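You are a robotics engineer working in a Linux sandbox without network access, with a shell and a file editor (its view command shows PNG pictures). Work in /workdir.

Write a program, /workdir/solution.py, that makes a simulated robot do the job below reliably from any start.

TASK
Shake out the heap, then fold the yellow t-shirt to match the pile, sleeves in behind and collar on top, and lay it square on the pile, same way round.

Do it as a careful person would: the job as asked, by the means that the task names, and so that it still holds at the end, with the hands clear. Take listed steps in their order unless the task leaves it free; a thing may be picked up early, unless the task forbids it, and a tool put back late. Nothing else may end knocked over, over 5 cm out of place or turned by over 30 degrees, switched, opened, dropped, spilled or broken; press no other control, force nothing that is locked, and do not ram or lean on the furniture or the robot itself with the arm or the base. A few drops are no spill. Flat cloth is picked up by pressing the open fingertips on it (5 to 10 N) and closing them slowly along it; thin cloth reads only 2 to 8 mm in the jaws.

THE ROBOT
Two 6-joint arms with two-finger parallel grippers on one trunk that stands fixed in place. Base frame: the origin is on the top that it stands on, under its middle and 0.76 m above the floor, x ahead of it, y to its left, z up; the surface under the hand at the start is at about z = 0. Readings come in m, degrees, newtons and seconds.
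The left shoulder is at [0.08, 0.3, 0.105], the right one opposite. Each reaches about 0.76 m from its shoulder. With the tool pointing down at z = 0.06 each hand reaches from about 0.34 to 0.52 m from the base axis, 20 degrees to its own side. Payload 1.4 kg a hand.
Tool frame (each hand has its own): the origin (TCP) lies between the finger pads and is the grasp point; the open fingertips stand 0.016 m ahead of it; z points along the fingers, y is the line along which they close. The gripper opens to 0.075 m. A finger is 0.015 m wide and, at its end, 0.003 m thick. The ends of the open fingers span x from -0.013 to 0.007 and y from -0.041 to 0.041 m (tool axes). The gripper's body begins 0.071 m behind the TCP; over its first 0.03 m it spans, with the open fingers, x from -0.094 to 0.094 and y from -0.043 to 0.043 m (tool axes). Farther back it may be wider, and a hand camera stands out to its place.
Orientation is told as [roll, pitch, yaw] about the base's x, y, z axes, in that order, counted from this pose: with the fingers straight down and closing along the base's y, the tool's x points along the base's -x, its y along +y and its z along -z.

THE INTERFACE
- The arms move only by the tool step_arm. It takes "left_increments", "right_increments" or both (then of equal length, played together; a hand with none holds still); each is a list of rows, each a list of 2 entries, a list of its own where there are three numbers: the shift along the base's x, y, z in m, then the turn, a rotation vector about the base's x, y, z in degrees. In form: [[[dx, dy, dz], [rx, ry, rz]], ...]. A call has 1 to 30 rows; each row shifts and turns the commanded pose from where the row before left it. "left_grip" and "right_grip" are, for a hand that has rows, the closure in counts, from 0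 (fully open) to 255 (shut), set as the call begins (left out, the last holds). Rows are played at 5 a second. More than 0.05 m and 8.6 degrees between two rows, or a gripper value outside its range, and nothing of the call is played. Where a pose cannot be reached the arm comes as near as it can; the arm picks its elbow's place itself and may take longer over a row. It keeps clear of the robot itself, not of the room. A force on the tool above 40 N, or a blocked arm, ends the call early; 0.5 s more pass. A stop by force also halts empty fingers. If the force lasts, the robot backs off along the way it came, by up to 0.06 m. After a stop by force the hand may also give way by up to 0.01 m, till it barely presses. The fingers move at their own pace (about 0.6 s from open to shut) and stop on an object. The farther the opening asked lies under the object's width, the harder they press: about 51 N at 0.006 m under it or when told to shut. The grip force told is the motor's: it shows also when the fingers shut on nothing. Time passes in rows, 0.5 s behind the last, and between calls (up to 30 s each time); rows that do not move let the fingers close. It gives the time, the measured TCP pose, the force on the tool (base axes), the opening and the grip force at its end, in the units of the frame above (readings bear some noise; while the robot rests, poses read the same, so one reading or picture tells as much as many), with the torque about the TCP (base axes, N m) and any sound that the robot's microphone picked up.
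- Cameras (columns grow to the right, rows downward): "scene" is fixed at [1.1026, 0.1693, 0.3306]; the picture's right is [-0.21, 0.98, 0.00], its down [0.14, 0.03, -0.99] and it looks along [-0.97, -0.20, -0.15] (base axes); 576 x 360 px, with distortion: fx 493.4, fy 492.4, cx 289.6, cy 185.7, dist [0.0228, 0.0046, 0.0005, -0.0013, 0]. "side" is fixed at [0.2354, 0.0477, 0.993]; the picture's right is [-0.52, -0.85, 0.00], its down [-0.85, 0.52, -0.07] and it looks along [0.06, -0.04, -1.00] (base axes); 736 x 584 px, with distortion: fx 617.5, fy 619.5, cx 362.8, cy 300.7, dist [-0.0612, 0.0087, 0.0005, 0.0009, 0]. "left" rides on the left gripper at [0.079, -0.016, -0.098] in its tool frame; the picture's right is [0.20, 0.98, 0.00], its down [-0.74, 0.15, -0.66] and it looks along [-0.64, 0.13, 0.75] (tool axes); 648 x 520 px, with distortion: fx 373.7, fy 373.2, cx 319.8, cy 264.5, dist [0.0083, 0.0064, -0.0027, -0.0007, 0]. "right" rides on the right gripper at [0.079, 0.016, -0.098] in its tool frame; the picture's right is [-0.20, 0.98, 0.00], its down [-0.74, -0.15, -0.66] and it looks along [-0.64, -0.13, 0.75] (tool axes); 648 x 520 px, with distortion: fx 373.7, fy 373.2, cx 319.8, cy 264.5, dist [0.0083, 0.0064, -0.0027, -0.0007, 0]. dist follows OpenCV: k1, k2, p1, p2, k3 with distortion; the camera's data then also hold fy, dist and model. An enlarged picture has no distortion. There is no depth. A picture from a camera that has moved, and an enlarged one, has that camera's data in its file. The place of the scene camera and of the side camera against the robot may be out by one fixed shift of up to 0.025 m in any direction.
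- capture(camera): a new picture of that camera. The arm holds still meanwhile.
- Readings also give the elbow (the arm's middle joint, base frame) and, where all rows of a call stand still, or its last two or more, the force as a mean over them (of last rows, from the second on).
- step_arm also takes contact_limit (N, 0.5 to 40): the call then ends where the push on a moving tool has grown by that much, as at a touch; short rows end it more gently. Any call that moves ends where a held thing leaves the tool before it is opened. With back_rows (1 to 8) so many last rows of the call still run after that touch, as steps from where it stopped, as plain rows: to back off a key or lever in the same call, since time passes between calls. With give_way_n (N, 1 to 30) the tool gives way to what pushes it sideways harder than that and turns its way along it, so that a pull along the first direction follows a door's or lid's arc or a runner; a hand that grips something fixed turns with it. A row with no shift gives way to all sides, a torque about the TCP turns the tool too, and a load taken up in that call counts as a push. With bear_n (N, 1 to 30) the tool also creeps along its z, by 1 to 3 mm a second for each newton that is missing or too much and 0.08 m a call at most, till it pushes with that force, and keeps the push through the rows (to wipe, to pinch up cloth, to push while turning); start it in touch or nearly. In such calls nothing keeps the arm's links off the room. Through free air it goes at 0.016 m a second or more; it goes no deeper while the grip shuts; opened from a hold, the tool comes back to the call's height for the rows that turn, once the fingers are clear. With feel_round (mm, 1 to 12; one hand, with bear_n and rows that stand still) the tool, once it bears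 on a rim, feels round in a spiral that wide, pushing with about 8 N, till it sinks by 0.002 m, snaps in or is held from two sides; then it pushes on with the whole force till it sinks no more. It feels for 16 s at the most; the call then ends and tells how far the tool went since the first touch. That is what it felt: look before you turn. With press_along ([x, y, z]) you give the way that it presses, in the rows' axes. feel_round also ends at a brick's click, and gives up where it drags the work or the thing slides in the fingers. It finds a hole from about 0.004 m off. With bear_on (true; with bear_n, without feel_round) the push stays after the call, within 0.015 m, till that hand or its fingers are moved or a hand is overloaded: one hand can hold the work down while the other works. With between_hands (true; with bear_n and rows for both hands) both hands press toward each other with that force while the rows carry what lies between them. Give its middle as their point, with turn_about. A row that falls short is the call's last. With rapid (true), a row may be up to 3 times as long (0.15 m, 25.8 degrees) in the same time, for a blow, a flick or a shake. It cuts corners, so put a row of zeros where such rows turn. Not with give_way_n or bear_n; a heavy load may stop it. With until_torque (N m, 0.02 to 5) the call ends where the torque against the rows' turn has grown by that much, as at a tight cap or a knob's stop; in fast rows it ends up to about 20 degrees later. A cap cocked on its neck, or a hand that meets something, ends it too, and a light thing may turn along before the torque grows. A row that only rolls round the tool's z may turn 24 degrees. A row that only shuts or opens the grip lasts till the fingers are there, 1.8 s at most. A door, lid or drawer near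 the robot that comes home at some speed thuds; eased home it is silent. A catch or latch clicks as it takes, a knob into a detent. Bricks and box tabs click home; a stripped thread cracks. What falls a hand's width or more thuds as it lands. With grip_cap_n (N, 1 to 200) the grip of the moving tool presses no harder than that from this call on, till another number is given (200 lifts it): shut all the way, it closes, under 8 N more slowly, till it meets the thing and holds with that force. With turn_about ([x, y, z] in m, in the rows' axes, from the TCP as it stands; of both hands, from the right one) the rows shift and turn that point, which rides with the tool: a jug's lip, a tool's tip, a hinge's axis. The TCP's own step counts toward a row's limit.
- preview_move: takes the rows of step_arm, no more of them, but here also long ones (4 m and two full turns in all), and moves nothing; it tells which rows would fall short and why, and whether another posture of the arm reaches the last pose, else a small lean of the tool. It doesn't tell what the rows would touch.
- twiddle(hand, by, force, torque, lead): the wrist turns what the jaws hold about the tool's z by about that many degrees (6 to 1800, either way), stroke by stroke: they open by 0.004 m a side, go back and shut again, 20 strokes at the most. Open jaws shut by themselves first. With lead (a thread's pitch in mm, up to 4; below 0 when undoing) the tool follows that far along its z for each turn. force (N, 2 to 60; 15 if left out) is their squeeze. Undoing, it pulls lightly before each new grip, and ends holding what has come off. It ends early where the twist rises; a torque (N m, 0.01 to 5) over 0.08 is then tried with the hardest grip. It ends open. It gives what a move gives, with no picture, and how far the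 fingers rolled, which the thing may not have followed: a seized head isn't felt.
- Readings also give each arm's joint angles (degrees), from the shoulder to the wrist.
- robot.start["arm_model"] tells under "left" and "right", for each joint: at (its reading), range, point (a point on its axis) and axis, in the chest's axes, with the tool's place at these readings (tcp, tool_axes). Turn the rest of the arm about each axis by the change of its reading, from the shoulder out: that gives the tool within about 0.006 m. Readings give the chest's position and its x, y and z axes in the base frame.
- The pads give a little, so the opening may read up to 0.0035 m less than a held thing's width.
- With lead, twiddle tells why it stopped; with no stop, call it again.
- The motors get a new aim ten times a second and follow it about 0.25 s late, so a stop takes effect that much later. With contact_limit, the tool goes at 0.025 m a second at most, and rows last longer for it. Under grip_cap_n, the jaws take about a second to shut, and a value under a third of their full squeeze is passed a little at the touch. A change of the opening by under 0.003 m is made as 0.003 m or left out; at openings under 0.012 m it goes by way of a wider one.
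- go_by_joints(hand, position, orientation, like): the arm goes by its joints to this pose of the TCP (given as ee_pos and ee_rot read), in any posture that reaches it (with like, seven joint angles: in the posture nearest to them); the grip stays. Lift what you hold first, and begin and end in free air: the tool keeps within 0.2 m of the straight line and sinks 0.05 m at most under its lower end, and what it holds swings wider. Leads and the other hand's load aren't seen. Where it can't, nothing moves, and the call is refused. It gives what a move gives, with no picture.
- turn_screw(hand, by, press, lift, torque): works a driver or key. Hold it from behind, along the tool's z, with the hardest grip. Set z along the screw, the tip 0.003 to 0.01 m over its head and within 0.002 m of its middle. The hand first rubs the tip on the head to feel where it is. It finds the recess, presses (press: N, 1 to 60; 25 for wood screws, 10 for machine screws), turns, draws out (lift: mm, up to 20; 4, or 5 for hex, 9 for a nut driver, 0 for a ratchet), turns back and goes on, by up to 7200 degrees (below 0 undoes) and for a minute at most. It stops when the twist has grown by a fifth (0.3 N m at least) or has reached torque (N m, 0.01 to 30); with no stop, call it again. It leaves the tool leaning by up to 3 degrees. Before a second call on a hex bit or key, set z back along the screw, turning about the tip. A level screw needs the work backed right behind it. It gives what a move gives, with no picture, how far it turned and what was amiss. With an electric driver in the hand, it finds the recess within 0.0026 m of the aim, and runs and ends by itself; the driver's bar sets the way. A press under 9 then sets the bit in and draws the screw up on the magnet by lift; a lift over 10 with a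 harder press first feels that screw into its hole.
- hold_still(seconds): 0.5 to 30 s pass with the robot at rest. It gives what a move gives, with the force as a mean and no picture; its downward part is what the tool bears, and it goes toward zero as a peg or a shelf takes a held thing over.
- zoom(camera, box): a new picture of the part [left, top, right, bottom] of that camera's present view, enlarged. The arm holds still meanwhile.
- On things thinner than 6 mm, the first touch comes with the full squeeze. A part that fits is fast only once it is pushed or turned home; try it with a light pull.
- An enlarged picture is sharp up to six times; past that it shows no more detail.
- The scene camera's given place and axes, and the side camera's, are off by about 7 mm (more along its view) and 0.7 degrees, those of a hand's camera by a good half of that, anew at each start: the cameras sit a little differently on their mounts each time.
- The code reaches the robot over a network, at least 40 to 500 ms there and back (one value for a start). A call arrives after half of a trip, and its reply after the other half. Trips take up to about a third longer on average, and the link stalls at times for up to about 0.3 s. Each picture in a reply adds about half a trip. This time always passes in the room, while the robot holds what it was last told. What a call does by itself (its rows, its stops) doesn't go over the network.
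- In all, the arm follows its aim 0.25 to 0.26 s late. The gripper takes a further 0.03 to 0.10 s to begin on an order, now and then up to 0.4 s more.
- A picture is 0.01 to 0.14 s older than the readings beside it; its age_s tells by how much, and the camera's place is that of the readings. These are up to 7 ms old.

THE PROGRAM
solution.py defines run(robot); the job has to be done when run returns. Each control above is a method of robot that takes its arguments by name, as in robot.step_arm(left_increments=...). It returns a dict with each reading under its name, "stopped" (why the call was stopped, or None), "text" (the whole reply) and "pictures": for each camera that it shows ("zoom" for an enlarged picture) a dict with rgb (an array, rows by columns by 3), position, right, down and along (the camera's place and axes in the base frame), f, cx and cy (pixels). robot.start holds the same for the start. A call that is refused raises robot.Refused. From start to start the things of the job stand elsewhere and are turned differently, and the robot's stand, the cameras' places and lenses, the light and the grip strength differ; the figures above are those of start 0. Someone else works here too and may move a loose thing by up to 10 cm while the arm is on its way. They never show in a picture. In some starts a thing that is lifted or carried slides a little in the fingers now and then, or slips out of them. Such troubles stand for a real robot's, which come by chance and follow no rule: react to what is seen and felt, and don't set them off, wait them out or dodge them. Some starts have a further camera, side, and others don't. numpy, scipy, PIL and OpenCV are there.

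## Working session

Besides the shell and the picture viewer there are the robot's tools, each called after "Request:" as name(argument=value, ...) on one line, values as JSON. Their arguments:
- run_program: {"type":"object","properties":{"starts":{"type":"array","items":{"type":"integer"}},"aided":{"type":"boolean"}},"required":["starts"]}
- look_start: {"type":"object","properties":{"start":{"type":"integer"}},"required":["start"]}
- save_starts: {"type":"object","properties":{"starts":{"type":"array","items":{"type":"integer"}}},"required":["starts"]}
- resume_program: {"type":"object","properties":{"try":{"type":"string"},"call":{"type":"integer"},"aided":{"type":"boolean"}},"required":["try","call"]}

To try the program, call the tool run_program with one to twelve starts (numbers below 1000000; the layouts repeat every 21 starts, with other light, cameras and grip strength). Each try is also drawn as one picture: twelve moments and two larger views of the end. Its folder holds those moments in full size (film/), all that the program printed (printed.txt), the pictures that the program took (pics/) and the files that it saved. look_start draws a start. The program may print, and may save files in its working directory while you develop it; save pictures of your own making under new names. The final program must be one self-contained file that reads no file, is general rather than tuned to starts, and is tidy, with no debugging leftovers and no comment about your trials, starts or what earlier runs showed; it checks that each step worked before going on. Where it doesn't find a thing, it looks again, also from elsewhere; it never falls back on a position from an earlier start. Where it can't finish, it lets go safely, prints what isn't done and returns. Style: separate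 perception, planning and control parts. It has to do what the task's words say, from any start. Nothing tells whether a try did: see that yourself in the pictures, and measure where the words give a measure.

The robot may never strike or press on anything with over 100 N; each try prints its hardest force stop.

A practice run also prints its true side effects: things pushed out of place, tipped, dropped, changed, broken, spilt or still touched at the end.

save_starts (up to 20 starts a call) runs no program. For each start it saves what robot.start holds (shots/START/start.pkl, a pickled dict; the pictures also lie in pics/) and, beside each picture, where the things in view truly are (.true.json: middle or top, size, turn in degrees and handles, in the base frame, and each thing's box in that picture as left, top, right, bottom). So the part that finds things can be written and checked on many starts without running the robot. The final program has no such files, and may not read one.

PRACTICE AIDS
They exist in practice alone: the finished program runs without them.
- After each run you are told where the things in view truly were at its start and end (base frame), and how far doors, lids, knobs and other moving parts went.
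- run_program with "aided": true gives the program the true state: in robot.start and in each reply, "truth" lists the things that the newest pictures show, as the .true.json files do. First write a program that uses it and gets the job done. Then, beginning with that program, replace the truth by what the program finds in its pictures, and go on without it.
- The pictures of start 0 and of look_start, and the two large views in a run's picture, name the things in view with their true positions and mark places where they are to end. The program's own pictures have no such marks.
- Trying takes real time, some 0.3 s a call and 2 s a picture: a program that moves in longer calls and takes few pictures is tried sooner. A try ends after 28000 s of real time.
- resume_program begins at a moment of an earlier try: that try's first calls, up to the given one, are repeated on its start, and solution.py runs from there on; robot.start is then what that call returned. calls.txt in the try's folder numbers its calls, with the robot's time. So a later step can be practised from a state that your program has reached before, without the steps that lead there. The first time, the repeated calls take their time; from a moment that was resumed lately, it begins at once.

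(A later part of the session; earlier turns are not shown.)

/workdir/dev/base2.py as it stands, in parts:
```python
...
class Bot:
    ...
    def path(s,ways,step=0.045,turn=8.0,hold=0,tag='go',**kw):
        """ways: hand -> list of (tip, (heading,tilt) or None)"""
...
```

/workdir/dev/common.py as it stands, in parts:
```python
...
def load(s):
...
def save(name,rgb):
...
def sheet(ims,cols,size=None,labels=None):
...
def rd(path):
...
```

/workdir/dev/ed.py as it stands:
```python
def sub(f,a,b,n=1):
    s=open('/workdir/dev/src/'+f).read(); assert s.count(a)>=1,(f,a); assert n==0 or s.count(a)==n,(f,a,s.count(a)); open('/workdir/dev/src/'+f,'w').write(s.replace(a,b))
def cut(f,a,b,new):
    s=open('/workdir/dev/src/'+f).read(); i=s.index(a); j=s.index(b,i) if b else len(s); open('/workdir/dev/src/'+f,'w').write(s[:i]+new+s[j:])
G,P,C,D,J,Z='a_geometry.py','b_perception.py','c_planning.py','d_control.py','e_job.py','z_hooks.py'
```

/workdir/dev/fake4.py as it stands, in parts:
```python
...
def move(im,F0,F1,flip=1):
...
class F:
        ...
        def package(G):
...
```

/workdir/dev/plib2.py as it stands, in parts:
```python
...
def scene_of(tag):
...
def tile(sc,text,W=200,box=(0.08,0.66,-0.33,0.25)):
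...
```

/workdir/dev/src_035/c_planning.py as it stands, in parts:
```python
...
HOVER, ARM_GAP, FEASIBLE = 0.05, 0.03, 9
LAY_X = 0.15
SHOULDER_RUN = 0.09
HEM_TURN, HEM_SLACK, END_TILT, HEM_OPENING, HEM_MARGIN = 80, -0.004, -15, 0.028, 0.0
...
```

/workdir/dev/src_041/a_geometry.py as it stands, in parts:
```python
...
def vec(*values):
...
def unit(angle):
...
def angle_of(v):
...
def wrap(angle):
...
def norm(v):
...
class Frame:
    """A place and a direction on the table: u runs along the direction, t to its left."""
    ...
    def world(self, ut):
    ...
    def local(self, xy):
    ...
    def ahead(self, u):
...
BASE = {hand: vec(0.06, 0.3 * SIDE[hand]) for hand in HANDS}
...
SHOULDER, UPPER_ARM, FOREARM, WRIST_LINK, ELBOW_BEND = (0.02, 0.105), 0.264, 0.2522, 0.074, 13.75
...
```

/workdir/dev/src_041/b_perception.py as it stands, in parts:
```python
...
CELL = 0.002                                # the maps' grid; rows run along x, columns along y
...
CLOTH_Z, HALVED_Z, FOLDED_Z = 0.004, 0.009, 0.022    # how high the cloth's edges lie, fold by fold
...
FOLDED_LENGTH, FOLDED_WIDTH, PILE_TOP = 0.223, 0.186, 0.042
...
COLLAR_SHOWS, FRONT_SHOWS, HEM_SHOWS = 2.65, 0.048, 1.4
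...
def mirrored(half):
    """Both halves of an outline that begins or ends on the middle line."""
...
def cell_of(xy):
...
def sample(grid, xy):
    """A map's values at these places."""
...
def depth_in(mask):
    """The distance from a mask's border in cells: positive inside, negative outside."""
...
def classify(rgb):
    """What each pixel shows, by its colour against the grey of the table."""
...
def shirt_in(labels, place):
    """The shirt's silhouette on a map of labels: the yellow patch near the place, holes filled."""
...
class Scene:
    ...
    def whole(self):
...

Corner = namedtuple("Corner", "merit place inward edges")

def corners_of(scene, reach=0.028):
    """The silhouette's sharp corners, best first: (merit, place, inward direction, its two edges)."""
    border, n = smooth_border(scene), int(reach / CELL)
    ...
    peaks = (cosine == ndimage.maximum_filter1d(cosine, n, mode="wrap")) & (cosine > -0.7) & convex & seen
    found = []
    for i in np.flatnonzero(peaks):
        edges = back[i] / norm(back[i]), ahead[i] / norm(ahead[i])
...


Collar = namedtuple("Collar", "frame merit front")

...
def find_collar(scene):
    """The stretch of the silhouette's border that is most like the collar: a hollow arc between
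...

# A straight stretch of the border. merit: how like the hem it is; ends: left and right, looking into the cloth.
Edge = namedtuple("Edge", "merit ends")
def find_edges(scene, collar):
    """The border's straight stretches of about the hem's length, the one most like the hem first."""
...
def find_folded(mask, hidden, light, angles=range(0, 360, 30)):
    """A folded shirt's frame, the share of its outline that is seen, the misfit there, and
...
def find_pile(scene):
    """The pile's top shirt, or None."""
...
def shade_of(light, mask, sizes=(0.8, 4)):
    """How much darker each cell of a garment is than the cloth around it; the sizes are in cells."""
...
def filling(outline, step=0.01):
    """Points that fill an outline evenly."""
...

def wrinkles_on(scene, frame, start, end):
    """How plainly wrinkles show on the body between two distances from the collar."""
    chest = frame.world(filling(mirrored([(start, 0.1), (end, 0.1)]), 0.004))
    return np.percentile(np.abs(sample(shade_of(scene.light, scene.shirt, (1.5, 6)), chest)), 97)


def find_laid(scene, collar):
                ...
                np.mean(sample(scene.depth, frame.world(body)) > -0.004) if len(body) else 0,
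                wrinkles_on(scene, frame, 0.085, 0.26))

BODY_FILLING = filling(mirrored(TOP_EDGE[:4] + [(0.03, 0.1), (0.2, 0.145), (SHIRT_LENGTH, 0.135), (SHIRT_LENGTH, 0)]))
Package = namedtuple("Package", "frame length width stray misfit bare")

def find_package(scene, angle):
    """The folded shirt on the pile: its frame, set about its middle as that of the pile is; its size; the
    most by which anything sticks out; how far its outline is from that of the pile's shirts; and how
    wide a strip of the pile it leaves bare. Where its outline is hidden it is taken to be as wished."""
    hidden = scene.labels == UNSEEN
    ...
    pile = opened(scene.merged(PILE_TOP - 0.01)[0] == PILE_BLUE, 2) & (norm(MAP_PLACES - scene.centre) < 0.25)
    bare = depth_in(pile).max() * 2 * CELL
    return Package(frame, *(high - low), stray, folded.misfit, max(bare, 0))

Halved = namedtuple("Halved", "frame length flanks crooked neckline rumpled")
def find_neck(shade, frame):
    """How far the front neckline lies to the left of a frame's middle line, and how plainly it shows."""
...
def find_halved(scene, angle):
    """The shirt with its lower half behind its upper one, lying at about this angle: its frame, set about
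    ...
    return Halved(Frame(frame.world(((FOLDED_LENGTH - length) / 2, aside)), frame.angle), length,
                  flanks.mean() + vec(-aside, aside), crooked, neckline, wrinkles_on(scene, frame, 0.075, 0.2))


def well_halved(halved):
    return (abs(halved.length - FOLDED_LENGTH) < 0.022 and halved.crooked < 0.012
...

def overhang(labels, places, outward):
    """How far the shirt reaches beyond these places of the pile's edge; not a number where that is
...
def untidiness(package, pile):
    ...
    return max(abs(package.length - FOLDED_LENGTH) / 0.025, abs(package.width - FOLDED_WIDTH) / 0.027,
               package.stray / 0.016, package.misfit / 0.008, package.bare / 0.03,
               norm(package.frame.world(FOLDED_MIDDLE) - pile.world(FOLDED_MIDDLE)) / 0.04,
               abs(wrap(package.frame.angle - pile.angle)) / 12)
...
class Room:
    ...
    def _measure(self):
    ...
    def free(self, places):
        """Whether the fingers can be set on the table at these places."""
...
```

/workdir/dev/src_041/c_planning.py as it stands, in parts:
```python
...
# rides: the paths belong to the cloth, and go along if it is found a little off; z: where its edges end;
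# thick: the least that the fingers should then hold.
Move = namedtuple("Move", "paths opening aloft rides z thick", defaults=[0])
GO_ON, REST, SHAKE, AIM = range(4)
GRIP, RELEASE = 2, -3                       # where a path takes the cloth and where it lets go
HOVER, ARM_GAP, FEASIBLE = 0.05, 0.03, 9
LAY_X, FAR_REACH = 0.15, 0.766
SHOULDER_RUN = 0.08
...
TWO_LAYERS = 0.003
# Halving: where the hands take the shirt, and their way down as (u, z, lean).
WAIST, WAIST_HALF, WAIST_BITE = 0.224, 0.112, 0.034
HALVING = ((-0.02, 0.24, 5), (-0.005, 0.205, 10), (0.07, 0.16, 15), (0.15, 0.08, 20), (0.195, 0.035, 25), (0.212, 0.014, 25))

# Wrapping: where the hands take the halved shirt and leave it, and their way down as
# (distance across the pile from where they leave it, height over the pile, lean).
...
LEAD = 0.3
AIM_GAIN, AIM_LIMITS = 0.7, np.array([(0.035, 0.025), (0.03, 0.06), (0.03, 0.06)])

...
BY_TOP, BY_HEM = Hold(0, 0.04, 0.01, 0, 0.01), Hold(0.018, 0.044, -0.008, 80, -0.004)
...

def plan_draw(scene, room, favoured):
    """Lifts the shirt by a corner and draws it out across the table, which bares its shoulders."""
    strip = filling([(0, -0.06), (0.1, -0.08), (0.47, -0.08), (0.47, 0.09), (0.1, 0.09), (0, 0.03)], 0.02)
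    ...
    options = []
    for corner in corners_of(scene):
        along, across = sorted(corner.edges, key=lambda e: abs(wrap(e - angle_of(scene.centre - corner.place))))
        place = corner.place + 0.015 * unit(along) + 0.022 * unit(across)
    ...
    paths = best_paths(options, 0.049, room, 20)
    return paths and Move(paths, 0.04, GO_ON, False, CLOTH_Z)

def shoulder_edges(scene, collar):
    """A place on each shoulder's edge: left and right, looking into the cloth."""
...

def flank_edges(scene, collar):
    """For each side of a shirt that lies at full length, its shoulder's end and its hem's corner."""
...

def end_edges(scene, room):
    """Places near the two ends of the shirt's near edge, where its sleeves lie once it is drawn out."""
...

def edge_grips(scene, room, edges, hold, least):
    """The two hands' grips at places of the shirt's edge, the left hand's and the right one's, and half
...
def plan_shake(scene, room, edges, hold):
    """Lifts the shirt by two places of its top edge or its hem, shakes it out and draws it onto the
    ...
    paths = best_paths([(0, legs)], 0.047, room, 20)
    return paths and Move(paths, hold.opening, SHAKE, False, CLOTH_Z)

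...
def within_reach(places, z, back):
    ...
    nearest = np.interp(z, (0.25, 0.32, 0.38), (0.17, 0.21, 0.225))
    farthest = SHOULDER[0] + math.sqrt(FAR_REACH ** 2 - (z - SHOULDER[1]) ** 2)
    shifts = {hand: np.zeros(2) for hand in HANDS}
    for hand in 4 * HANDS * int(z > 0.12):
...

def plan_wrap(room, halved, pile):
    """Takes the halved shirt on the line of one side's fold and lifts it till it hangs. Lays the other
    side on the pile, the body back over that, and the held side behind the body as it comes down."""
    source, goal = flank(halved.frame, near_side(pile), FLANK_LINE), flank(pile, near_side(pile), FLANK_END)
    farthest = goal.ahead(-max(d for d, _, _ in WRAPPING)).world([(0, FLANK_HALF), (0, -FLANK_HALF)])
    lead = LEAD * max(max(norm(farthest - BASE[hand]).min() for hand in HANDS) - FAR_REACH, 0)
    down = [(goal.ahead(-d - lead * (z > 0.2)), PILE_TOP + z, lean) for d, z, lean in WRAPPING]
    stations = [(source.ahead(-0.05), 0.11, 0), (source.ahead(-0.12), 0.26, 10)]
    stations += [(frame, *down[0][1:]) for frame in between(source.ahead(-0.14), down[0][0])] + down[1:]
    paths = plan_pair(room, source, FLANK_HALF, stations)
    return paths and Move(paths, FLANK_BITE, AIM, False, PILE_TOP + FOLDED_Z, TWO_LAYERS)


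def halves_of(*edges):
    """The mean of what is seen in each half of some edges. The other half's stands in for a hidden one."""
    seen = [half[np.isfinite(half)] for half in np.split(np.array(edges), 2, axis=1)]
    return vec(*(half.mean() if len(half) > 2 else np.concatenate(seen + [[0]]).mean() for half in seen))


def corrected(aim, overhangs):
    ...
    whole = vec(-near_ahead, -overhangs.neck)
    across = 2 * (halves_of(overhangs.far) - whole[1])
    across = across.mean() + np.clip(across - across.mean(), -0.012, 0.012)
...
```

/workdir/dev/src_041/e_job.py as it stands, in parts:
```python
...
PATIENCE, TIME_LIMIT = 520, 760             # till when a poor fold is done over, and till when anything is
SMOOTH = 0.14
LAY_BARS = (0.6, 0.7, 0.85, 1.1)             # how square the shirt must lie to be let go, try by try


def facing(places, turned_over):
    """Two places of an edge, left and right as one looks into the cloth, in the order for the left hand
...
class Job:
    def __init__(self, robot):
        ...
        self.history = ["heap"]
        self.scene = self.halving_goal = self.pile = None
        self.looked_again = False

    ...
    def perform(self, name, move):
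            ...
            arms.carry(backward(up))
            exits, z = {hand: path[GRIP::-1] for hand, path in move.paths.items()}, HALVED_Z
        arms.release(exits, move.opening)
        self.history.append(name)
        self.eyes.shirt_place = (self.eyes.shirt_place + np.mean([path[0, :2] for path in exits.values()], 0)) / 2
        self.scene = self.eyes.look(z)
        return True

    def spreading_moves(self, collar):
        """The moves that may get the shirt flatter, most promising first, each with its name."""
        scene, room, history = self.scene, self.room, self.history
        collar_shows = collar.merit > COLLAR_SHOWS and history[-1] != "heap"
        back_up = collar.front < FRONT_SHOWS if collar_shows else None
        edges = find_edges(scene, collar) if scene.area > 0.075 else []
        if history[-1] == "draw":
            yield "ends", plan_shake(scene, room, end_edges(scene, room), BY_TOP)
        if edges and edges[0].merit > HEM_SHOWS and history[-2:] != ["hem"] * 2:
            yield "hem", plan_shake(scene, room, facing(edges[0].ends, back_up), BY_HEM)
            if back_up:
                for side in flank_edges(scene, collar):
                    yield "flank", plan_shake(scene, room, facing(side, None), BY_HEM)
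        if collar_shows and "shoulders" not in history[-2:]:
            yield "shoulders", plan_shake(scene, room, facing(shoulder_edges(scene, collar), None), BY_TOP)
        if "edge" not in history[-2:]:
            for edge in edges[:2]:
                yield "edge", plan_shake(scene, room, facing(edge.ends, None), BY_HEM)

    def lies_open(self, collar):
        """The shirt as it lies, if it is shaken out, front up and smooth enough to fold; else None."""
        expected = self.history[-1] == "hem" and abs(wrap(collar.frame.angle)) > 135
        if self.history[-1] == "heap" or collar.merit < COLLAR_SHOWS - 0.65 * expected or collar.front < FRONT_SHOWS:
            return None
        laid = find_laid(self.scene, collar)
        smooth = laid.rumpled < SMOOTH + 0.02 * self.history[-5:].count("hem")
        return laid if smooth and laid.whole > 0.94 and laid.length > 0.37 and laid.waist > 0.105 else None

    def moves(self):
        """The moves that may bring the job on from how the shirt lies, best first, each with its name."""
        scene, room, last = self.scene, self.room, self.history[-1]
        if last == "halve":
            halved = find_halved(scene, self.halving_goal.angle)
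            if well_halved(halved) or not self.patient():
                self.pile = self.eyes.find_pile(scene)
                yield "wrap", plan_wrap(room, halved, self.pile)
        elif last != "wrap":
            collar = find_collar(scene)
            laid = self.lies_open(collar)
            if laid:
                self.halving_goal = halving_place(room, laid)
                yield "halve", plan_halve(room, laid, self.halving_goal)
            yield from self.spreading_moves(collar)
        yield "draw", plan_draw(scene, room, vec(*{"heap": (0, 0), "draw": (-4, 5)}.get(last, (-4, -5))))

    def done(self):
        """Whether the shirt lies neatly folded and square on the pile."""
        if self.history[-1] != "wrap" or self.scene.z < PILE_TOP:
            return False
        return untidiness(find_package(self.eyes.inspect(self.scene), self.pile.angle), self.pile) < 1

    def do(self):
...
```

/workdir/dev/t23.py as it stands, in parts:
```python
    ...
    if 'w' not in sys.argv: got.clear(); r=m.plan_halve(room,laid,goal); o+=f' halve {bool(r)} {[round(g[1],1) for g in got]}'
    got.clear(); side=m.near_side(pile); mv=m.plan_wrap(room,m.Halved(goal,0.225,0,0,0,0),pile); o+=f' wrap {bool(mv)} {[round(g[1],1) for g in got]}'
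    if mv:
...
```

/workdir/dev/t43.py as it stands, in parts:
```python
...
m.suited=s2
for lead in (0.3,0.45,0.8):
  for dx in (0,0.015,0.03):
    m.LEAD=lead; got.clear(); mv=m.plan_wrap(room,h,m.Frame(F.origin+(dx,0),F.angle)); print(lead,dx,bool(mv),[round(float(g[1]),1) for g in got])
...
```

View /workdir/dev/out/m.png

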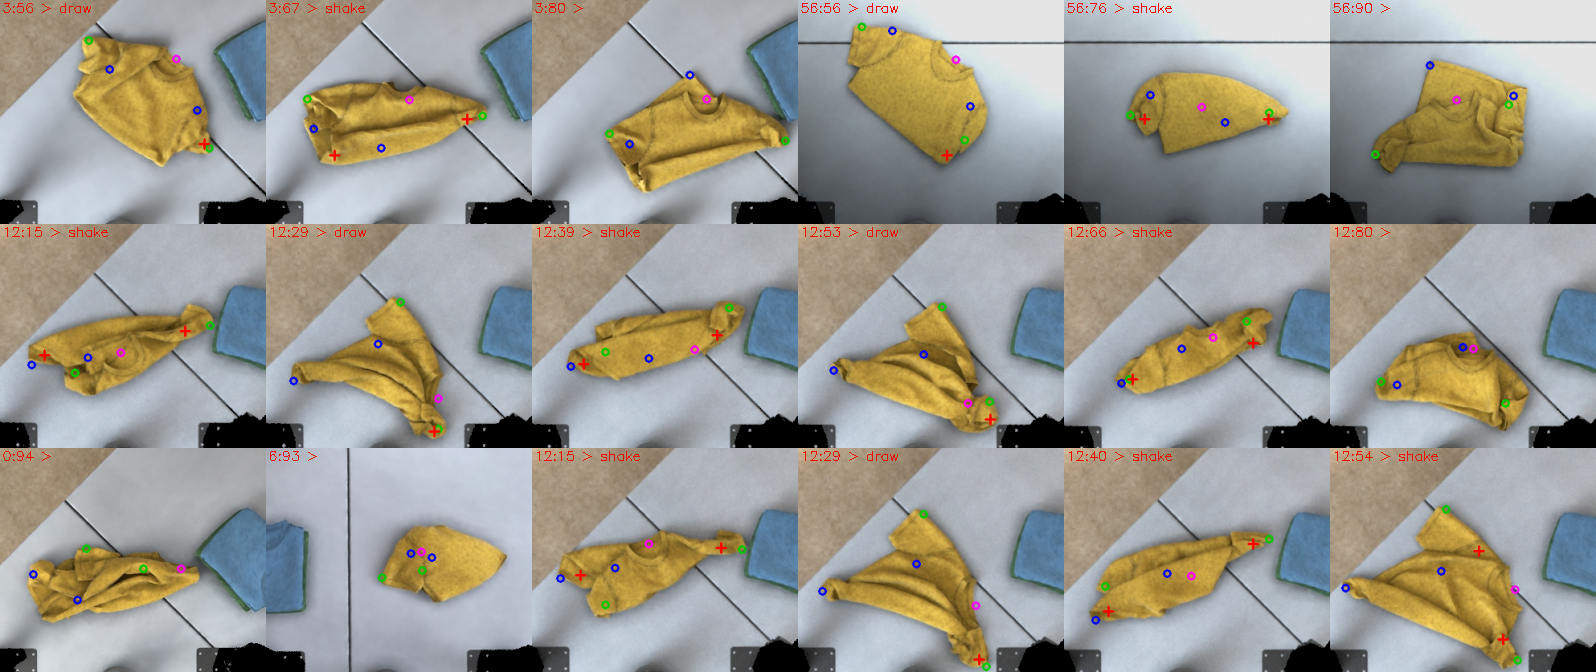

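```bash
cd /workdir/dev; cat > t44.py <<'EOF'
from plib2 import *
import glob,re
for d in sorted(glob.glob('/workdir/runs/040_start*'))+sorted(glob.glob('/workdir/runs/042_start*')):
    r,s=re.search(r'(\d+)_start(\d+)',d).groups(); last=None; o=''
    for l in open(d+'/log.txt'):
        if 'LOOK' in l: last=int(l.split()[1]); nv=l.split()[3]
        if l.strip().startswith('find_pile ['): pile=eval(l.split('find_pile')[1])[0]
        if 'find_halved' in l:
            sc,room=scene_of(f'{r}/{s}:{last}'); F=m.Frame(*eval(l.split('find_halved')[1])[0]); c=m.find_collar(sc); o+=f' halved collar {c.merit:.1f} {m._r(F.local(c.frame.origin))} {m.wrap(c.frame.angle-F.angle):.0f}'
        if 'DONE' in l:
            sc,room=scene_of(f'{r}/{s}:{last}'); F=m.Frame(*pile); c=m.find_collar(sc); o+=f' | pack v{nv} collar {c.merit:.1f} {m._r(F.local(c.frame.origin))} {m.wrap(c.frame.angle-F.angle):.0f}'
            f=glob.glob(d+'/insp_*')
            if f:
                im=rd(f[0]); lab=m.classify(im); lab[im.max(2)==0]=0; sc.light=im.mean(2).astype(np.float32); sc.shirt=m.shirt_in(lab,F.origin)
            G=m.find_folded(sc.shirt,sc.labels==99,sc.light,[F.angle]).frame
            w=np.abs(m.sample(m.shade_of(sc.light,sc.shirt,(1.5,6)),G.world(m.filling(m.mirrored([(0.075,0.062),(0.2,0.062)]),0.004)))); o+=f' wrinkles {np.percentile(w,97):.3f} neck {m._r(m.find_neck(m.shade_of(sc.light,sc.shirt),G))}'
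    print(r,s,o)
EOF
python3 t44.py; rm -f log.txt
```

```text
040 0 
040 10  halved collar 1.4 [0.223, 0.03] 179 | pack v1 collar 1.1 [0.045, 0.021] -6 wrinkles 0.061 neck [0.002, 0.0723]
040 12 
040 17  halved collar 3.3 [0.0, -0.003] 4 | pack v1 collar 2.3 [0.027, 0.018] 4 wrinkles 0.086 neck [0.002, 0.0911]
040 2  halved collar 3.3 [-0.003, 0.006] 2 | pack v1 collar 3.0 [0.005, 0.019] -1 wrinkles 0.052 neck [0.012, 0.0703]
040 29  halved collar 3.2 [0.002, 0.002] -2 | pack v1 collar 3.1 [0.031, -0.009] -3 wrinkles 0.070 neck [-0.004, 0.0725]
040 3 
040 35  halved collar 2.8 [-0.002, 0.018] -1 | pack v3 collar 2.6 [0.023, 0.002] -3 wrinkles 0.048 neck [0.008, 0.0804]
040 37 
040 5  halved collar 3.2 [-0.003, 0.003] 1 | pack v1 collar 2.8 [0.007, -0.0] 0 wrinkles 0.058 neck [-0.002, 0.0693]
040 6  halved collar 2.7 [-0.004, 0.018] 0 | pack v3 collar 3.0 [0.023, 0.014] -9 wrinkles 0.075 neck [0.008, 0.0993]
040 9  halved collar 2.6 [0.004, 0.016] 14 | pack v3 collar 1.6 [0.016, -0.033] 4 wrinkles 0.056 neck [-0.03, 0.0564]
042 0  halved collar 2.8 [-0.0, 0.015] 5 | pack v3 collar 3.2 [0.006, 0.026] 5 wrinkles 0.102 neck [0.018, 0.0724]
042 1 
042 12 
042 18  halved collar 3.3 [-0.008, 0.0] 3 | pack v3 collar 1.8 [-0.001, 0.019] 9 wrinkles 0.098 neck [0.006, 0.1106]
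042 24  halved collar 3.2 [-0.006, -0.009] 3 | pack v3 collar 1.9 [-0.004, 0.004] 10 wrinkles 0.177 neck [0.014, 0.0579]
042 3  halved collar 3.3 [-0.012, 0.015] -2
042 35  halved collar 3.2 [-0.002, 0.001] -2 | pack v3 collar 2.7 [0.009, -0.003] 3 wrinkles 0.048 neck [-0.006, 0.0878]
042 45  halved collar 3.3 [-0.002, -0.004] 4 | pack v3 collar 2.2 [0.002, 0.007] 8 wrinkles 0.051 neck [0.01, 0.0671]
042 56  halved collar 3.3 [-0.006, -0.001] -2
042 6  halved collar 3.3 [-0.006, -0.001] 1 | pack v3 collar 3.2 [-0.001, 0.001] 2 wrinkles 0.106 neck [0.01, 0.073]
042 8  halved collar 2.5 [-0.002, -0.012] 4 | pack v1 collar 2.8 [0.01, 0.01] 9 wrinkles 0.065 neck [-0.008, 0.086]
042 9  halved collar 1.6 [0.006, -0.083] 10 | pack v3 collar 1.6 [0.006, 0.035] -6 wrinkles 0.065 neck [0.01, 0.0735]
```

```bash
cd /workdir/dev; cat > /tmp/e4.py <<'EOF'
from ed import *
# perception
sub(P,'''Package = namedtuple("Package", "frame length width stray misfit bare")''','''Package = namedtuple("Package", "frame length width stray misfit bare neck rumpled")''')
sub(P,'''    most by which anything sticks out; how far its outline is from that of the pile's shirts; and how
    wide a strip of the pile it leaves bare. Where its outline is hidden it is taken to be as wished."""''','''    most by which anything sticks out; how far its outline is from that of the pile's shirts; how wide a
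    strip of the pile it leaves bare; how far its neck lies off its middle; and how plainly wrinkles show.
    Where its outline is hidden it is taken to be as wished."""''')
sub(P,'''    bare = depth_in(pile).max() * 2 * CELL
    return Package(frame, *(high - low), stray, folded.misfit, max(bare, 0))''','''    return Package(frame, *(high - low), stray, folded.misfit, max(depth_in(pile).max(), 0) * 2 * CELL,
                   find_neck(shade_of(scene.light, scene.shirt), frame)[0], wrinkles_on(scene, frame, 0.2, 0.062))''')
sub(P,'''def wrinkles_on(scene, frame, start, end):
    """How plainly wrinkles show on the body between two distances from the collar."""
    chest = frame.world(filling(mirrored([(start, 0.1), (end, 0.1)]), 0.004))''','''def wrinkles_on(scene, frame, end, half):
    """How plainly wrinkles show on the chest, down to a distance from the collar and so far to each side."""
    chest = frame.world(filling(mirrored([(0.08, half), (end, half)]), 0.004))''')
sub(P,"wrinkles_on(scene, frame, 0.085, 0.26)","wrinkles_on(scene, frame, 0.26, 0.1)")
sub(P,"wrinkles_on(scene, frame, 0.075, 0.2)","wrinkles_on(scene, frame, 0.2, 0.1)")
sub(P,'''               package.stray / 0.016, package.misfit / 0.008, package.bare / 0.03,
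               norm(''','''               package.stray / 0.016, package.misfit / 0.008, package.bare / 0.03, abs(package.neck) / 0.03,
               package.rumpled / 0.145, norm(''')
sub(P,'''Corner = namedtuple("Corner", "merit place inward edges")''','''Corner = namedtuple("Corner", "merit place edges")''')
sub(P,'''    """The silhouette's sharp corners, best first: (merit, place, inward direction, its two edges)."""''','''    """The silhouette's sharp corners, each with the directions of its two edges."""''')
cut(P,"    found = []\n    for i in np.flatnonzero(peaks):","Collar = namedtuple",'''    return [Corner(merit[i], border[i], (angle_of(back[i]), angle_of(ahead[i]))) for i in np.flatnonzero(peaks)]


''')
sub(P,'''# A straight stretch of the border.''','''def collar_tips(collar):
    frame = collar.frame
    return [Corner(collar.merit, frame.world((0.01, side * 0.054)), (frame.angle, frame.angle - side * 90))
            for side in (1, -1)]


# A straight stretch of the border.''')
# planning
sub(C,'''# thick: the least that the fingers should then hold.
Move = namedtuple("Move", "paths opening aloft rides z thick", defaults=[0])''','''# thick: the least that the fingers should then hold; flips: whether it turns the shirt over, if that is known.
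Move = namedtuple("Move", "paths opening aloft rides z thick flips", defaults=[0, None])''')
sub(C,"LAY_X, FAR_REACH = 0.15, 0.766","LAY_X = 0.15\nFAR_REACH = ((0.12, 0.18, 0.25, 0.31, 0.38), (0.778, 0.776, 0.762, 0.738, 0.705))   # by height")
sub(C,"    farthest = SHOULDER[0] + math.sqrt(FAR_REACH ** 2 - (z - SHOULDER[1]) ** 2)\n","    farthest = np.interp(z, *FAR_REACH)\n")
sub(C,"WAIST, WAIST_HALF, WAIST_BITE = 0.224,","WAIST, WAIST_HALF, WAIST_BITE = 0.222,")
cut(C,"# Wrapping: where the hands","AIM_GAIN",'''# Wrapping: where the hands take the halved shirt and leave it, and their way down as (distance across
# the pile from where they leave it, distance toward the collar, height over the pile, lean).
# Where the arms cannot go the whole distance across, they lead by a share of what is missing further up.
FLANK_U, FLANK_HALF, FLANK_LINE, FLANK_END, FLANK_BITE = 0.1225, 0.07, 0.087, 0.07, 0.055
WRAPPING = ((-0.02, 0.028, 0.335, 30), (0.03, 0.028, 0.27, 30), (0.09, 0.028, 0.205, 30), (0.185, 0.028, 0.165, 30),
            (0.185, 0.028, 0.135, 30), (0.135, 0.016, 0.095, 30), (0.055, 0.004, 0.05, 40), (0, 0.004, 0.021, 45))
LEAD = 0.55
''')
cut(C,"def plan_wrap(","def halves_of(",'''def plan_wrap(room, halved, pile):
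    """Takes the halved shirt on the line of one side's fold and lifts it till it hangs. Lays the other
    side on the pile, the body back over that, and the held side behind the body as it comes down."""
    side = near_side(pile)
    source = flank(halved.frame, side, FLANK_LINE)
    farthest = flank(pile, side, FLANK_END - max(WRAPPING)[0]).world([(0, FLANK_HALF), (0, -FLANK_HALF)])
    missing = max(min(max(norm(farthest[::order] - list(BASE.values()))) for order in (1, -1)) - max(FAR_REACH[1]), 0)
    for share in (1, 0.75, 0.5):
        down = [(flank(pile.ahead(-u), side, FLANK_END - share * (d + LEAD * missing * (z > 0.2))), PILE_TOP + z, lean)
                for d, u, z, lean in WRAPPING]
        stations = [(source.ahead(-0.05), 0.11, 0), (source.ahead(-0.12), 0.26, 10)]
        stations += [(frame, *down[0][1:]) for frame in between(source.ahead(-0.14), down[0][0])] + down[1:]
        paths = plan_pair(room, source, FLANK_HALF, stations)
        if paths:
            return Move(paths, FLANK_BITE, AIM, False, PILE_TOP + FOLDED_Z, TWO_LAYERS)
    return None


''')
sub(C,"    across = 2 * (halves_of(overhangs.far) - whole[1])","    across = 2 * (halves_of(overhangs.far - 0.004) - whole[1])")
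sub(C,'''def plan_draw(scene, room, favoured):
    """Lifts the shirt by a corner and draws it out across the table, which bares its shoulders."""''','''def plan_draw(scene, room, corners, favoured, aloft):
    """Lifts the shirt by one of its corners, rather by one in the favoured direction, and draws it out
    across the table."""''')
sub(C,"    for corner in corners_of(scene):\n        along","    for corner in corners:\n        along")
sub(C,"Move(paths, 0.04, GO_ON, False, CLOTH_Z)","Move(paths, 0.04, aloft, False, CLOTH_Z)")
cut(C,"def flank_edges(","def end_edges(",'''def flank_edges(scene, hem):
    """For each side of a shirt that lies at full length, its shoulder's end and its hem's corner."""
    border = Frame(hem.ends.mean(0), angle_of(hem.ends[0] - hem.ends[1]) - 90).local(scene.border)
    return [np.array([scene.border[norm(border - (border[:, 0].max() - 0.05, side * 0.16)).argmin()], end])
            for side, end in zip((1, -1), hem.ends)]


''')
sub(C,'''def edge_grips(''','''def tip_edges(scene, room):
    """The shirt's farthest tip with each end of its near edge, the longer pair first. If the ends are
    opposite corners of the shirt, these are neighbouring ones."""
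    ends, border = end_edges(scene, room), scene.border[room.free(scene.border)]
    tip = border[(border @ unit(angle_of(ends[0] - ends[1]) - 90)).argmax()]
    return [np.array([tip, end]) for end in sorted(ends, key=lambda end: -norm(end - tip))]


def edge_grips(''')
sub(C,'''    return paths and Move(paths, hold.opening, SHAKE, False, CLOTH_Z)''','''    flips = bool((scene.centre - edges[0]) @ unit(angle_of(edges[0] - edges[1]) - 90) < 0)
    return paths and Move(paths, hold.opening, SHAKE, False, CLOTH_Z, flips=flips)''')
# job
sub(J,"SMOOTH = 0.14","SMOOTH = 0.09")
sub(J,"SMOOTH + 0.02 * self","SMOOTH + 0.025 * self")
sub(J,"LAY_BARS = (0.6, 0.7, 0.85, 1.1)  ","LAY_BARS = (0.7, 0.8, 0.95, 1.15)")
sub(J,"        self.scene = self.halving_goal = self.pile = None\n","        self.scene = self.back_up = self.halving_goal = self.pile = None\n")
sub(J,'''            exits, z = {hand: path[GRIP::-1] for hand, path in move.paths.items()}, HALVED_Z
''','''            name, exits, z = "halve", {hand: path[GRIP::-1] for hand, path in move.paths.items()}, HALVED_Z
''')
sub(J,'''        self.history.append(name)
''','''        self.history.append(name)
        self.back_up = None if None in (self.back_up, move.flips) else self.back_up != move.flips
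''')
cut(J,"    def spreading_moves(","    def lies_open(",'''    def spreading_moves(self, collar):
        """The shakes that may get the shirt flatter, most promising first: (name, where and how it is held)."""
        scene, history = self.scene, self.history
        collar_shows = collar.merit > COLLAR_SHOWS
        if collar_shows and (collar.front > FRONT_SHOWS or history[-1] != "flank"):
            self.back_up = bool(collar.front < FRONT_SHOWS)
        edges = find_edges(scene, collar) if scene.area > 0.075 else []
        if history[-1] == "draw":
            yield "ends", end_edges(scene, self.room), BY_TOP
        if edges and edges[0].merit > HEM_SHOWS and history[-2:] != ["hem"] * 2:
            yield "hem", facing(edges[0].ends, self.back_up), BY_HEM
            if self.back_up is not None and history[-1] != "flank":
                yield from (("flank", facing(side), BY_HEM) for side in flank_edges(scene, edges[0]))
        if collar_shows and "shoulders" not in history[-2:]:
            yield "shoulders", facing(shoulder_edges(scene, collar)), BY_TOP
        if "edge" not in history[-2:]:
            yield from (("edge", facing(edge.ends), BY_HEM) for edge in edges[:2])
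        if history[-1] != "draw" and "tip" not in history[-4:-1]:
            yield from (("tip", facing(pair), BY_TOP) for pair in tip_edges(scene, self.room))

''')
sub(J,"def facing(places, turned_over):","def facing(places, turned_over=None):")
sub(J,'''        if self.history[-1] == "heap" or collar.merit < COLLAR_SHOWS - 0.65''','''        if collar.merit < COLLAR_SHOWS - 0.65''')
cut(J,"    def moves(self):","    def done(self):",'''    def moves(self):
        """The moves that may bring the job on from how the shirt lies, best first, each with its name."""
        scene, room, last = self.scene, self.room, self.history[-1]
        corners, favoured = corners_of(scene), vec(*{"heap": (0, 0), "draw": (-4, 5)}.get(last, (-4, -5)))
        collar = find_collar(scene)
        if last == "halve":
            halved = find_halved(scene, self.halving_goal.angle)
            if well_halved(halved, self.patient()):
                self.pile = self.eyes.find_pile(scene)
                yield "wrap", plan_wrap(room, halved, self.pile)
        if last in ("halve", "wrap"):
            corners += collar_tips(collar) if collar.merit > 2.2 else []
            favoured = -6 * (self.pile if last == "wrap" else self.halving_goal).axes[0]
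        elif last != "heap":
            laid = self.lies_open(collar)
            if laid:
                self.halving_goal = halving_place(room, laid)
                yield "halve", plan_halve(room, laid, self.halving_goal)
            for name, places, hold in self.spreading_moves(collar):
                yield name, plan_shake(scene, room, places, hold)
        yield "draw", plan_draw(scene, room, corners, favoured, GO_ON if last == "heap" else SHAKE)

''')
cut(P,"def well_halved(halved):","def overhang(",'''def well_halved(halved, strict):
    leeway = 1 if strict else 1.5
    return (abs(halved.length - FOLDED_LENGTH) < 0.022 * leeway and halved.crooked < 0.012 * leeway
            and halved.rumpled < 0.13 * leeway and halved.flanks.min() > 0.11 and halved.neckline > FRONT_SHOWS)


''')
sub('../t23.py',"m.Halved(goal,0.225,0,0,0,0)","m.Halved(goal,0.225,0,0,0,0)")
EOF
PYTHONPATH=. python3 /tmp/e4.py; python3 build.py; sed -i 's/for lead in (0.3,0.45,0.8)/for lead in (0.55,)/; s/for dx in (0,0.015,0.03)/for dx in (-0.03,0,0.015,0.03,0.05)/' t43.py; python3 t43.py; cat > t45.py <<'EOF'
"""t45.py tag:history,...: what the job would do next in a saved scene"""
from plib2 import *
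import sys
ims=[]
for a in sys.argv[1:]:
    tag,hist=a.split('='); sc,room=scene_of(tag); r,rest=tag.split('/'); s,n=rest.split(':'); d=f'../runs/{r}_start{s}'
    room.labels=np.load(f'{d}/lab_{int(n):03d}.npz')['room']; room._measure()
    j=m.Job.__new__(m.Job); j.scene=sc; j.room=room; j.history=hist.split(','); j.back_up=None; j.patient=lambda:True
    for l in open(d+'/log.txt'):
        if l.strip().startswith('find_pile ['): j.pile=m.Frame(*eval(l.split('find_pile')[1])[0])
        if 'find_halved' in l: j.halving_goal=m.Frame(*eval(l.split('find_halved')[1])[0])
    if j.history[-1]=='halve': m.well_halved=lambda *a:False
    tried=[]
    for name,mv in j.moves():
        tried.append(name if mv else f'({name})')
        if mv: break
    if mv:
        for h,p in mv.paths.items():
            for sg in (1,-1):
                q=p[2,:2]+sg*mv.opening/2*m.unit(p[2,3]+90); cv2.circle(sc.im,tuple(np.round(m.cell_of(q))[::-1].astype(int).tolist()),3,(255,0,0) if h=='left' else (0,0,255),-1)
    print(tag,tried,mv and (mv.flips,[round(p[2,4]) for p in mv.paths.values()]),j.back_up); c=sc.centre
    ims.append(tile(sc,tag+'\n'+' '.join(tried),228,(max(c[0]-0.3,-0.1),max(c[0]-0.3,-0.1)+0.6,c[1]-0.3,c[1]+0.3)))
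save('m.png',sheet(ims,7))
EOF
python3 t45.py 042/12:29=draw,ends 042/12:53=draw,ends 040/12:29=draw,ends 042/12:80=draw,ends 042/3:80=draw,ends 042/56:90=draw,ends 042/0:94=wrap,draw 042/3:56=halve 042/56:56=halve 042/0:76=wrap 042/6:76=wrap 042/8:86=wrap 042/35:73=wrap 042/24:91=wrap 042/9:90=wrap 042/1:43=ends,hem 042/1:57=hem,flank 042/1:85=hem,flank 042/3:43=ends,hem 042/1:29=draw,ends 042/6:93=wrap,draw; rm -f log.txt
```

```text
0.55 -0.03 True [1.2]
0.55 0 True [1.2]
0.55 0.015 True [1.1]
0.55 0.03 True [1.0]
0.55 0.05 True [1.1]
042/12:29 ['tip'] (True, [20, -4]) None
042/12:53 ['tip'] (True, [14, 1]) None
040/12:29 ['tip'] (True, [25, -3]) None
042/12:80 ['tip'] (True, [3, 2]) None
042/3:80 ['tip'] (True, [0, 3]) None
042/56:90 ['tip'] (True, [8, 0]) None
042/0:94 ['ends'] (False, [0, 0]) False
042/3:56 ['draw'] (None, [1]) None
042/56:56 ['draw'] (None, [2]) None
042/0:76 ['draw'] (None, [14]) None
042/6:76 ['draw'] (None, [25]) None
042/8:86 ['draw'] (None, [56]) None
042/35:73 ['draw'] (None, [49]) None
042/24:91 ['draw'] (None, [-3]) None
042/9:90 ['draw'] (None, [5]) None
042/1:43 ['(hem)', 'flank'] (True, [20, -10]) True
042/1:57 ['hem'] (True, [20, -6]) None
042/1:85 ['hem'] (True, [32, -7]) None
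042/3:43 ['hem'] (True, [28, -14]) None
042/1:29 ['hem'] (True, [25, 2]) None
042/6:93 ['ends'] (False, [1, 0]) None
```

View /workdir/dev/out/m.png

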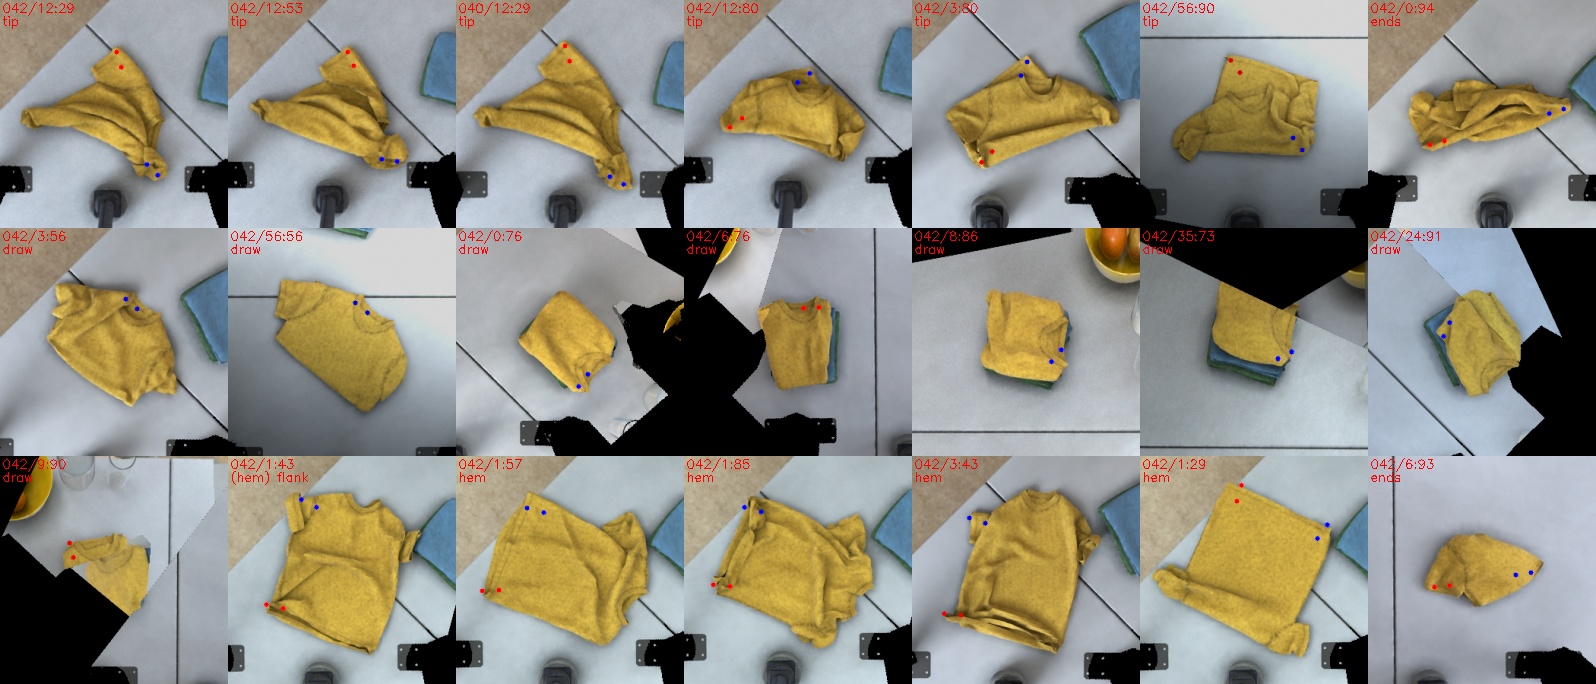

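```bash
cd /workdir/dev; ls; wc -l src/*.py; cat build.py; cat exps/w3.py
```

```text
base0.py
base1.py
base2.py
build.py
cds.pkl
cds.py
cev.py
cev2.py
common.py
crop.py
dry.py
e1.py
e2.py
e40.py
e40b.py
e40c.py
e40d.py
ed.py
ends.py
endv.py
ex.py
exp7.py
exps
fake.py
fake2.py
fake3.py
fake4.py
fg.py
fit0.py
fit1.py
fit2.py
fit3.py
flats.py
grips.py
hemlist.py
holds.py
hv.py
insp.py
kin0.py
layouts.py
look0.py
maps.py
o1.txt
o2.txt
one.py
out
pinches.py
plib.py
plib2.py
sc.py
shl.py
sn.py
src
src_010
src_020
src_021
src_022
src_024
src_028
src_031
src_033
src_035
src_036
src_038
src_039
src_040
src_041
stages.py
story.py
t1.py
t10.py
t11.py
t12.py
t13.py
t14.py
t15.py
t16.py
t17.py
t18.py
t19.py
t2.py
t20.py
t21.py
t22.py
t23.py
t3.py
t4.py
t41.py
t42.py
t43.py
t44.py
t45.py
t5.py
t6.py
t7.py
t8.py
t9.py
tr.py
tr0.py
v.py
v2.py
v29.py
v3.py
v36.py
v39.py
v40.py
v41.py
zm.py
  225 src/a_geometry.py
  650 src/b_perception.py
  470 src/c_planning.py
  252 src/d_control.py
  170 src/e_job.py
   93 src/z_hooks.py
 1860 total
"""build.py [variants.py] [exps/x.py]: dev build with hooks; build.py final: clean build"""
import sys,glob,numpy as np
from common import load
src=''.join(open(f).read() for f in sorted(glob.glob('/workdir/dev/src/[a-e]_*.py')))
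if sys.argv[1:]!=['final']:
    V={}; extra=''
    for a in sys.argv[1:]:
        if a.startswith('exps/'): extra+=open(a).read(); continue
        g={}; exec(open(a).read(),g)
        for s,v in g['V'].items():
            st=load(s); V[str(st['left_ee_pos'])+str(st['right_ee_pos'])+str(np.round(st['pictures']['scene']['position'],4).tolist())]=v
        assert len(V)==len(g['V'])
    src+=open('/workdir/dev/src/z_hooks.py').read()+'VARIANTS=%r\n'%V+extra
open('/workdir/solution.py','w').write(src)
ALOFT_MAX=0; PRE_SCENE=False; REDO=False; STOP=True
def snap(spy,cam,point,radius,name):
    if cam not in spy.start['pictures']: return
    p=spy.start['pictures'][cam]; d=np.asarray(point)-p['position']; z=d@p['along']; c=np.array([d@p['right'],d@p['down']])*p['f']/z+(p['cx'],p['cy']); r=radius*p['f']/z
    H,W=p['rgb'].shape[:2]; r=min(r,H/2-1); c=np.clip(c,r,(W-r-1,H-r-1))
    try: z=spy.r.zoom(camera=cam,box=[int(c[0]-r),int(c[1]-r),int(c[0]+r),int(c[1]+r)])['pictures']['zoom']['rgb']; spy.n+=1
    except Exception as e: print('no zoom',repr(e)[:200]); return
    cv2.imwrite('snap_%03d_%s.png'%(spy.n,name),z[...,::-1])
JOB=[None]
_gl=Eyes.glance
def _gl2(self,z):
    sc=_gl(self,z); spy=self.robot
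    if z>PILE_TOP and sc.views:
        v=sc.views[0]; cv2.imwrite('hold_%03d.png'%spy.n,v.laid(v.rgb,z,True)[...,::-1]); np.savez_compressed('hlab_%03d.npz'%spy.n,labels=sc.labels,z=z); y=spy.truth.get('yellow t-shirt')
        print('    HOLD',spy.n,_r(JOB[0].pile),y and (y['top_z'],y['centre'],y['neck'],y['own_corners']))
        snap(spy,'scene',at(JOB[0].pile.world(FOLDED_MIDDLE),0.06),0.17,'hold')
        if HANDPICS:
            for h in HANDS: spy.capture(h)
    return sc
Eyes.glance=_gl2; HANDPICS=False
_ls=Job.lay_square
def _ls2(self,down):
    global MAX_T
    if STOP: MAX_T=1e9
    return _ls(self,down)
Job.lay_square=_ls2
def _ends(job,name):
    for cam in ('side','scene'): snap(job.eyes.robot,cam,at(job.pile.world(FOLDED_MIDDLE),0.05),0.17,name)
    worst_of(find_overhangs(job.scene,job.pile,near_side(job.pile)))
_done=Job.done
def _done2(self):
    JOB[0]=self; r=_done(self)
    if self.history[-1]=='wrap':
        print('    DONE',r); _ends(self,'end')
        if REDO and self.arms.time()<200:
            global MAX_T
            MAX_T=self.arms.time()+1; return False
        return r or STOP
    return r
Job.done=_done2
MAX_T=170; LAY_BARS=(0.55,0.7,0.85,9)
_insp=Eyes.inspect
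def _insp2(self,scene):
    sc=_insp(self,scene); im=np.zeros(MAP_SHAPE+(3,),np.uint8)
    for v in sc.views:
        b=v.laid(v.labels,sc.z)!=UNSEEN; im[b]=v.laid(v.rgb,sc.z,True)[b]
    cv2.imwrite('insp_%03d.png'%self.robot.n,im[...,::-1]); print('    INSPECT',[v.name for v in sc.views],_r(sc.seen.mean())); return sc
Eyes.inspect=_insp2
```

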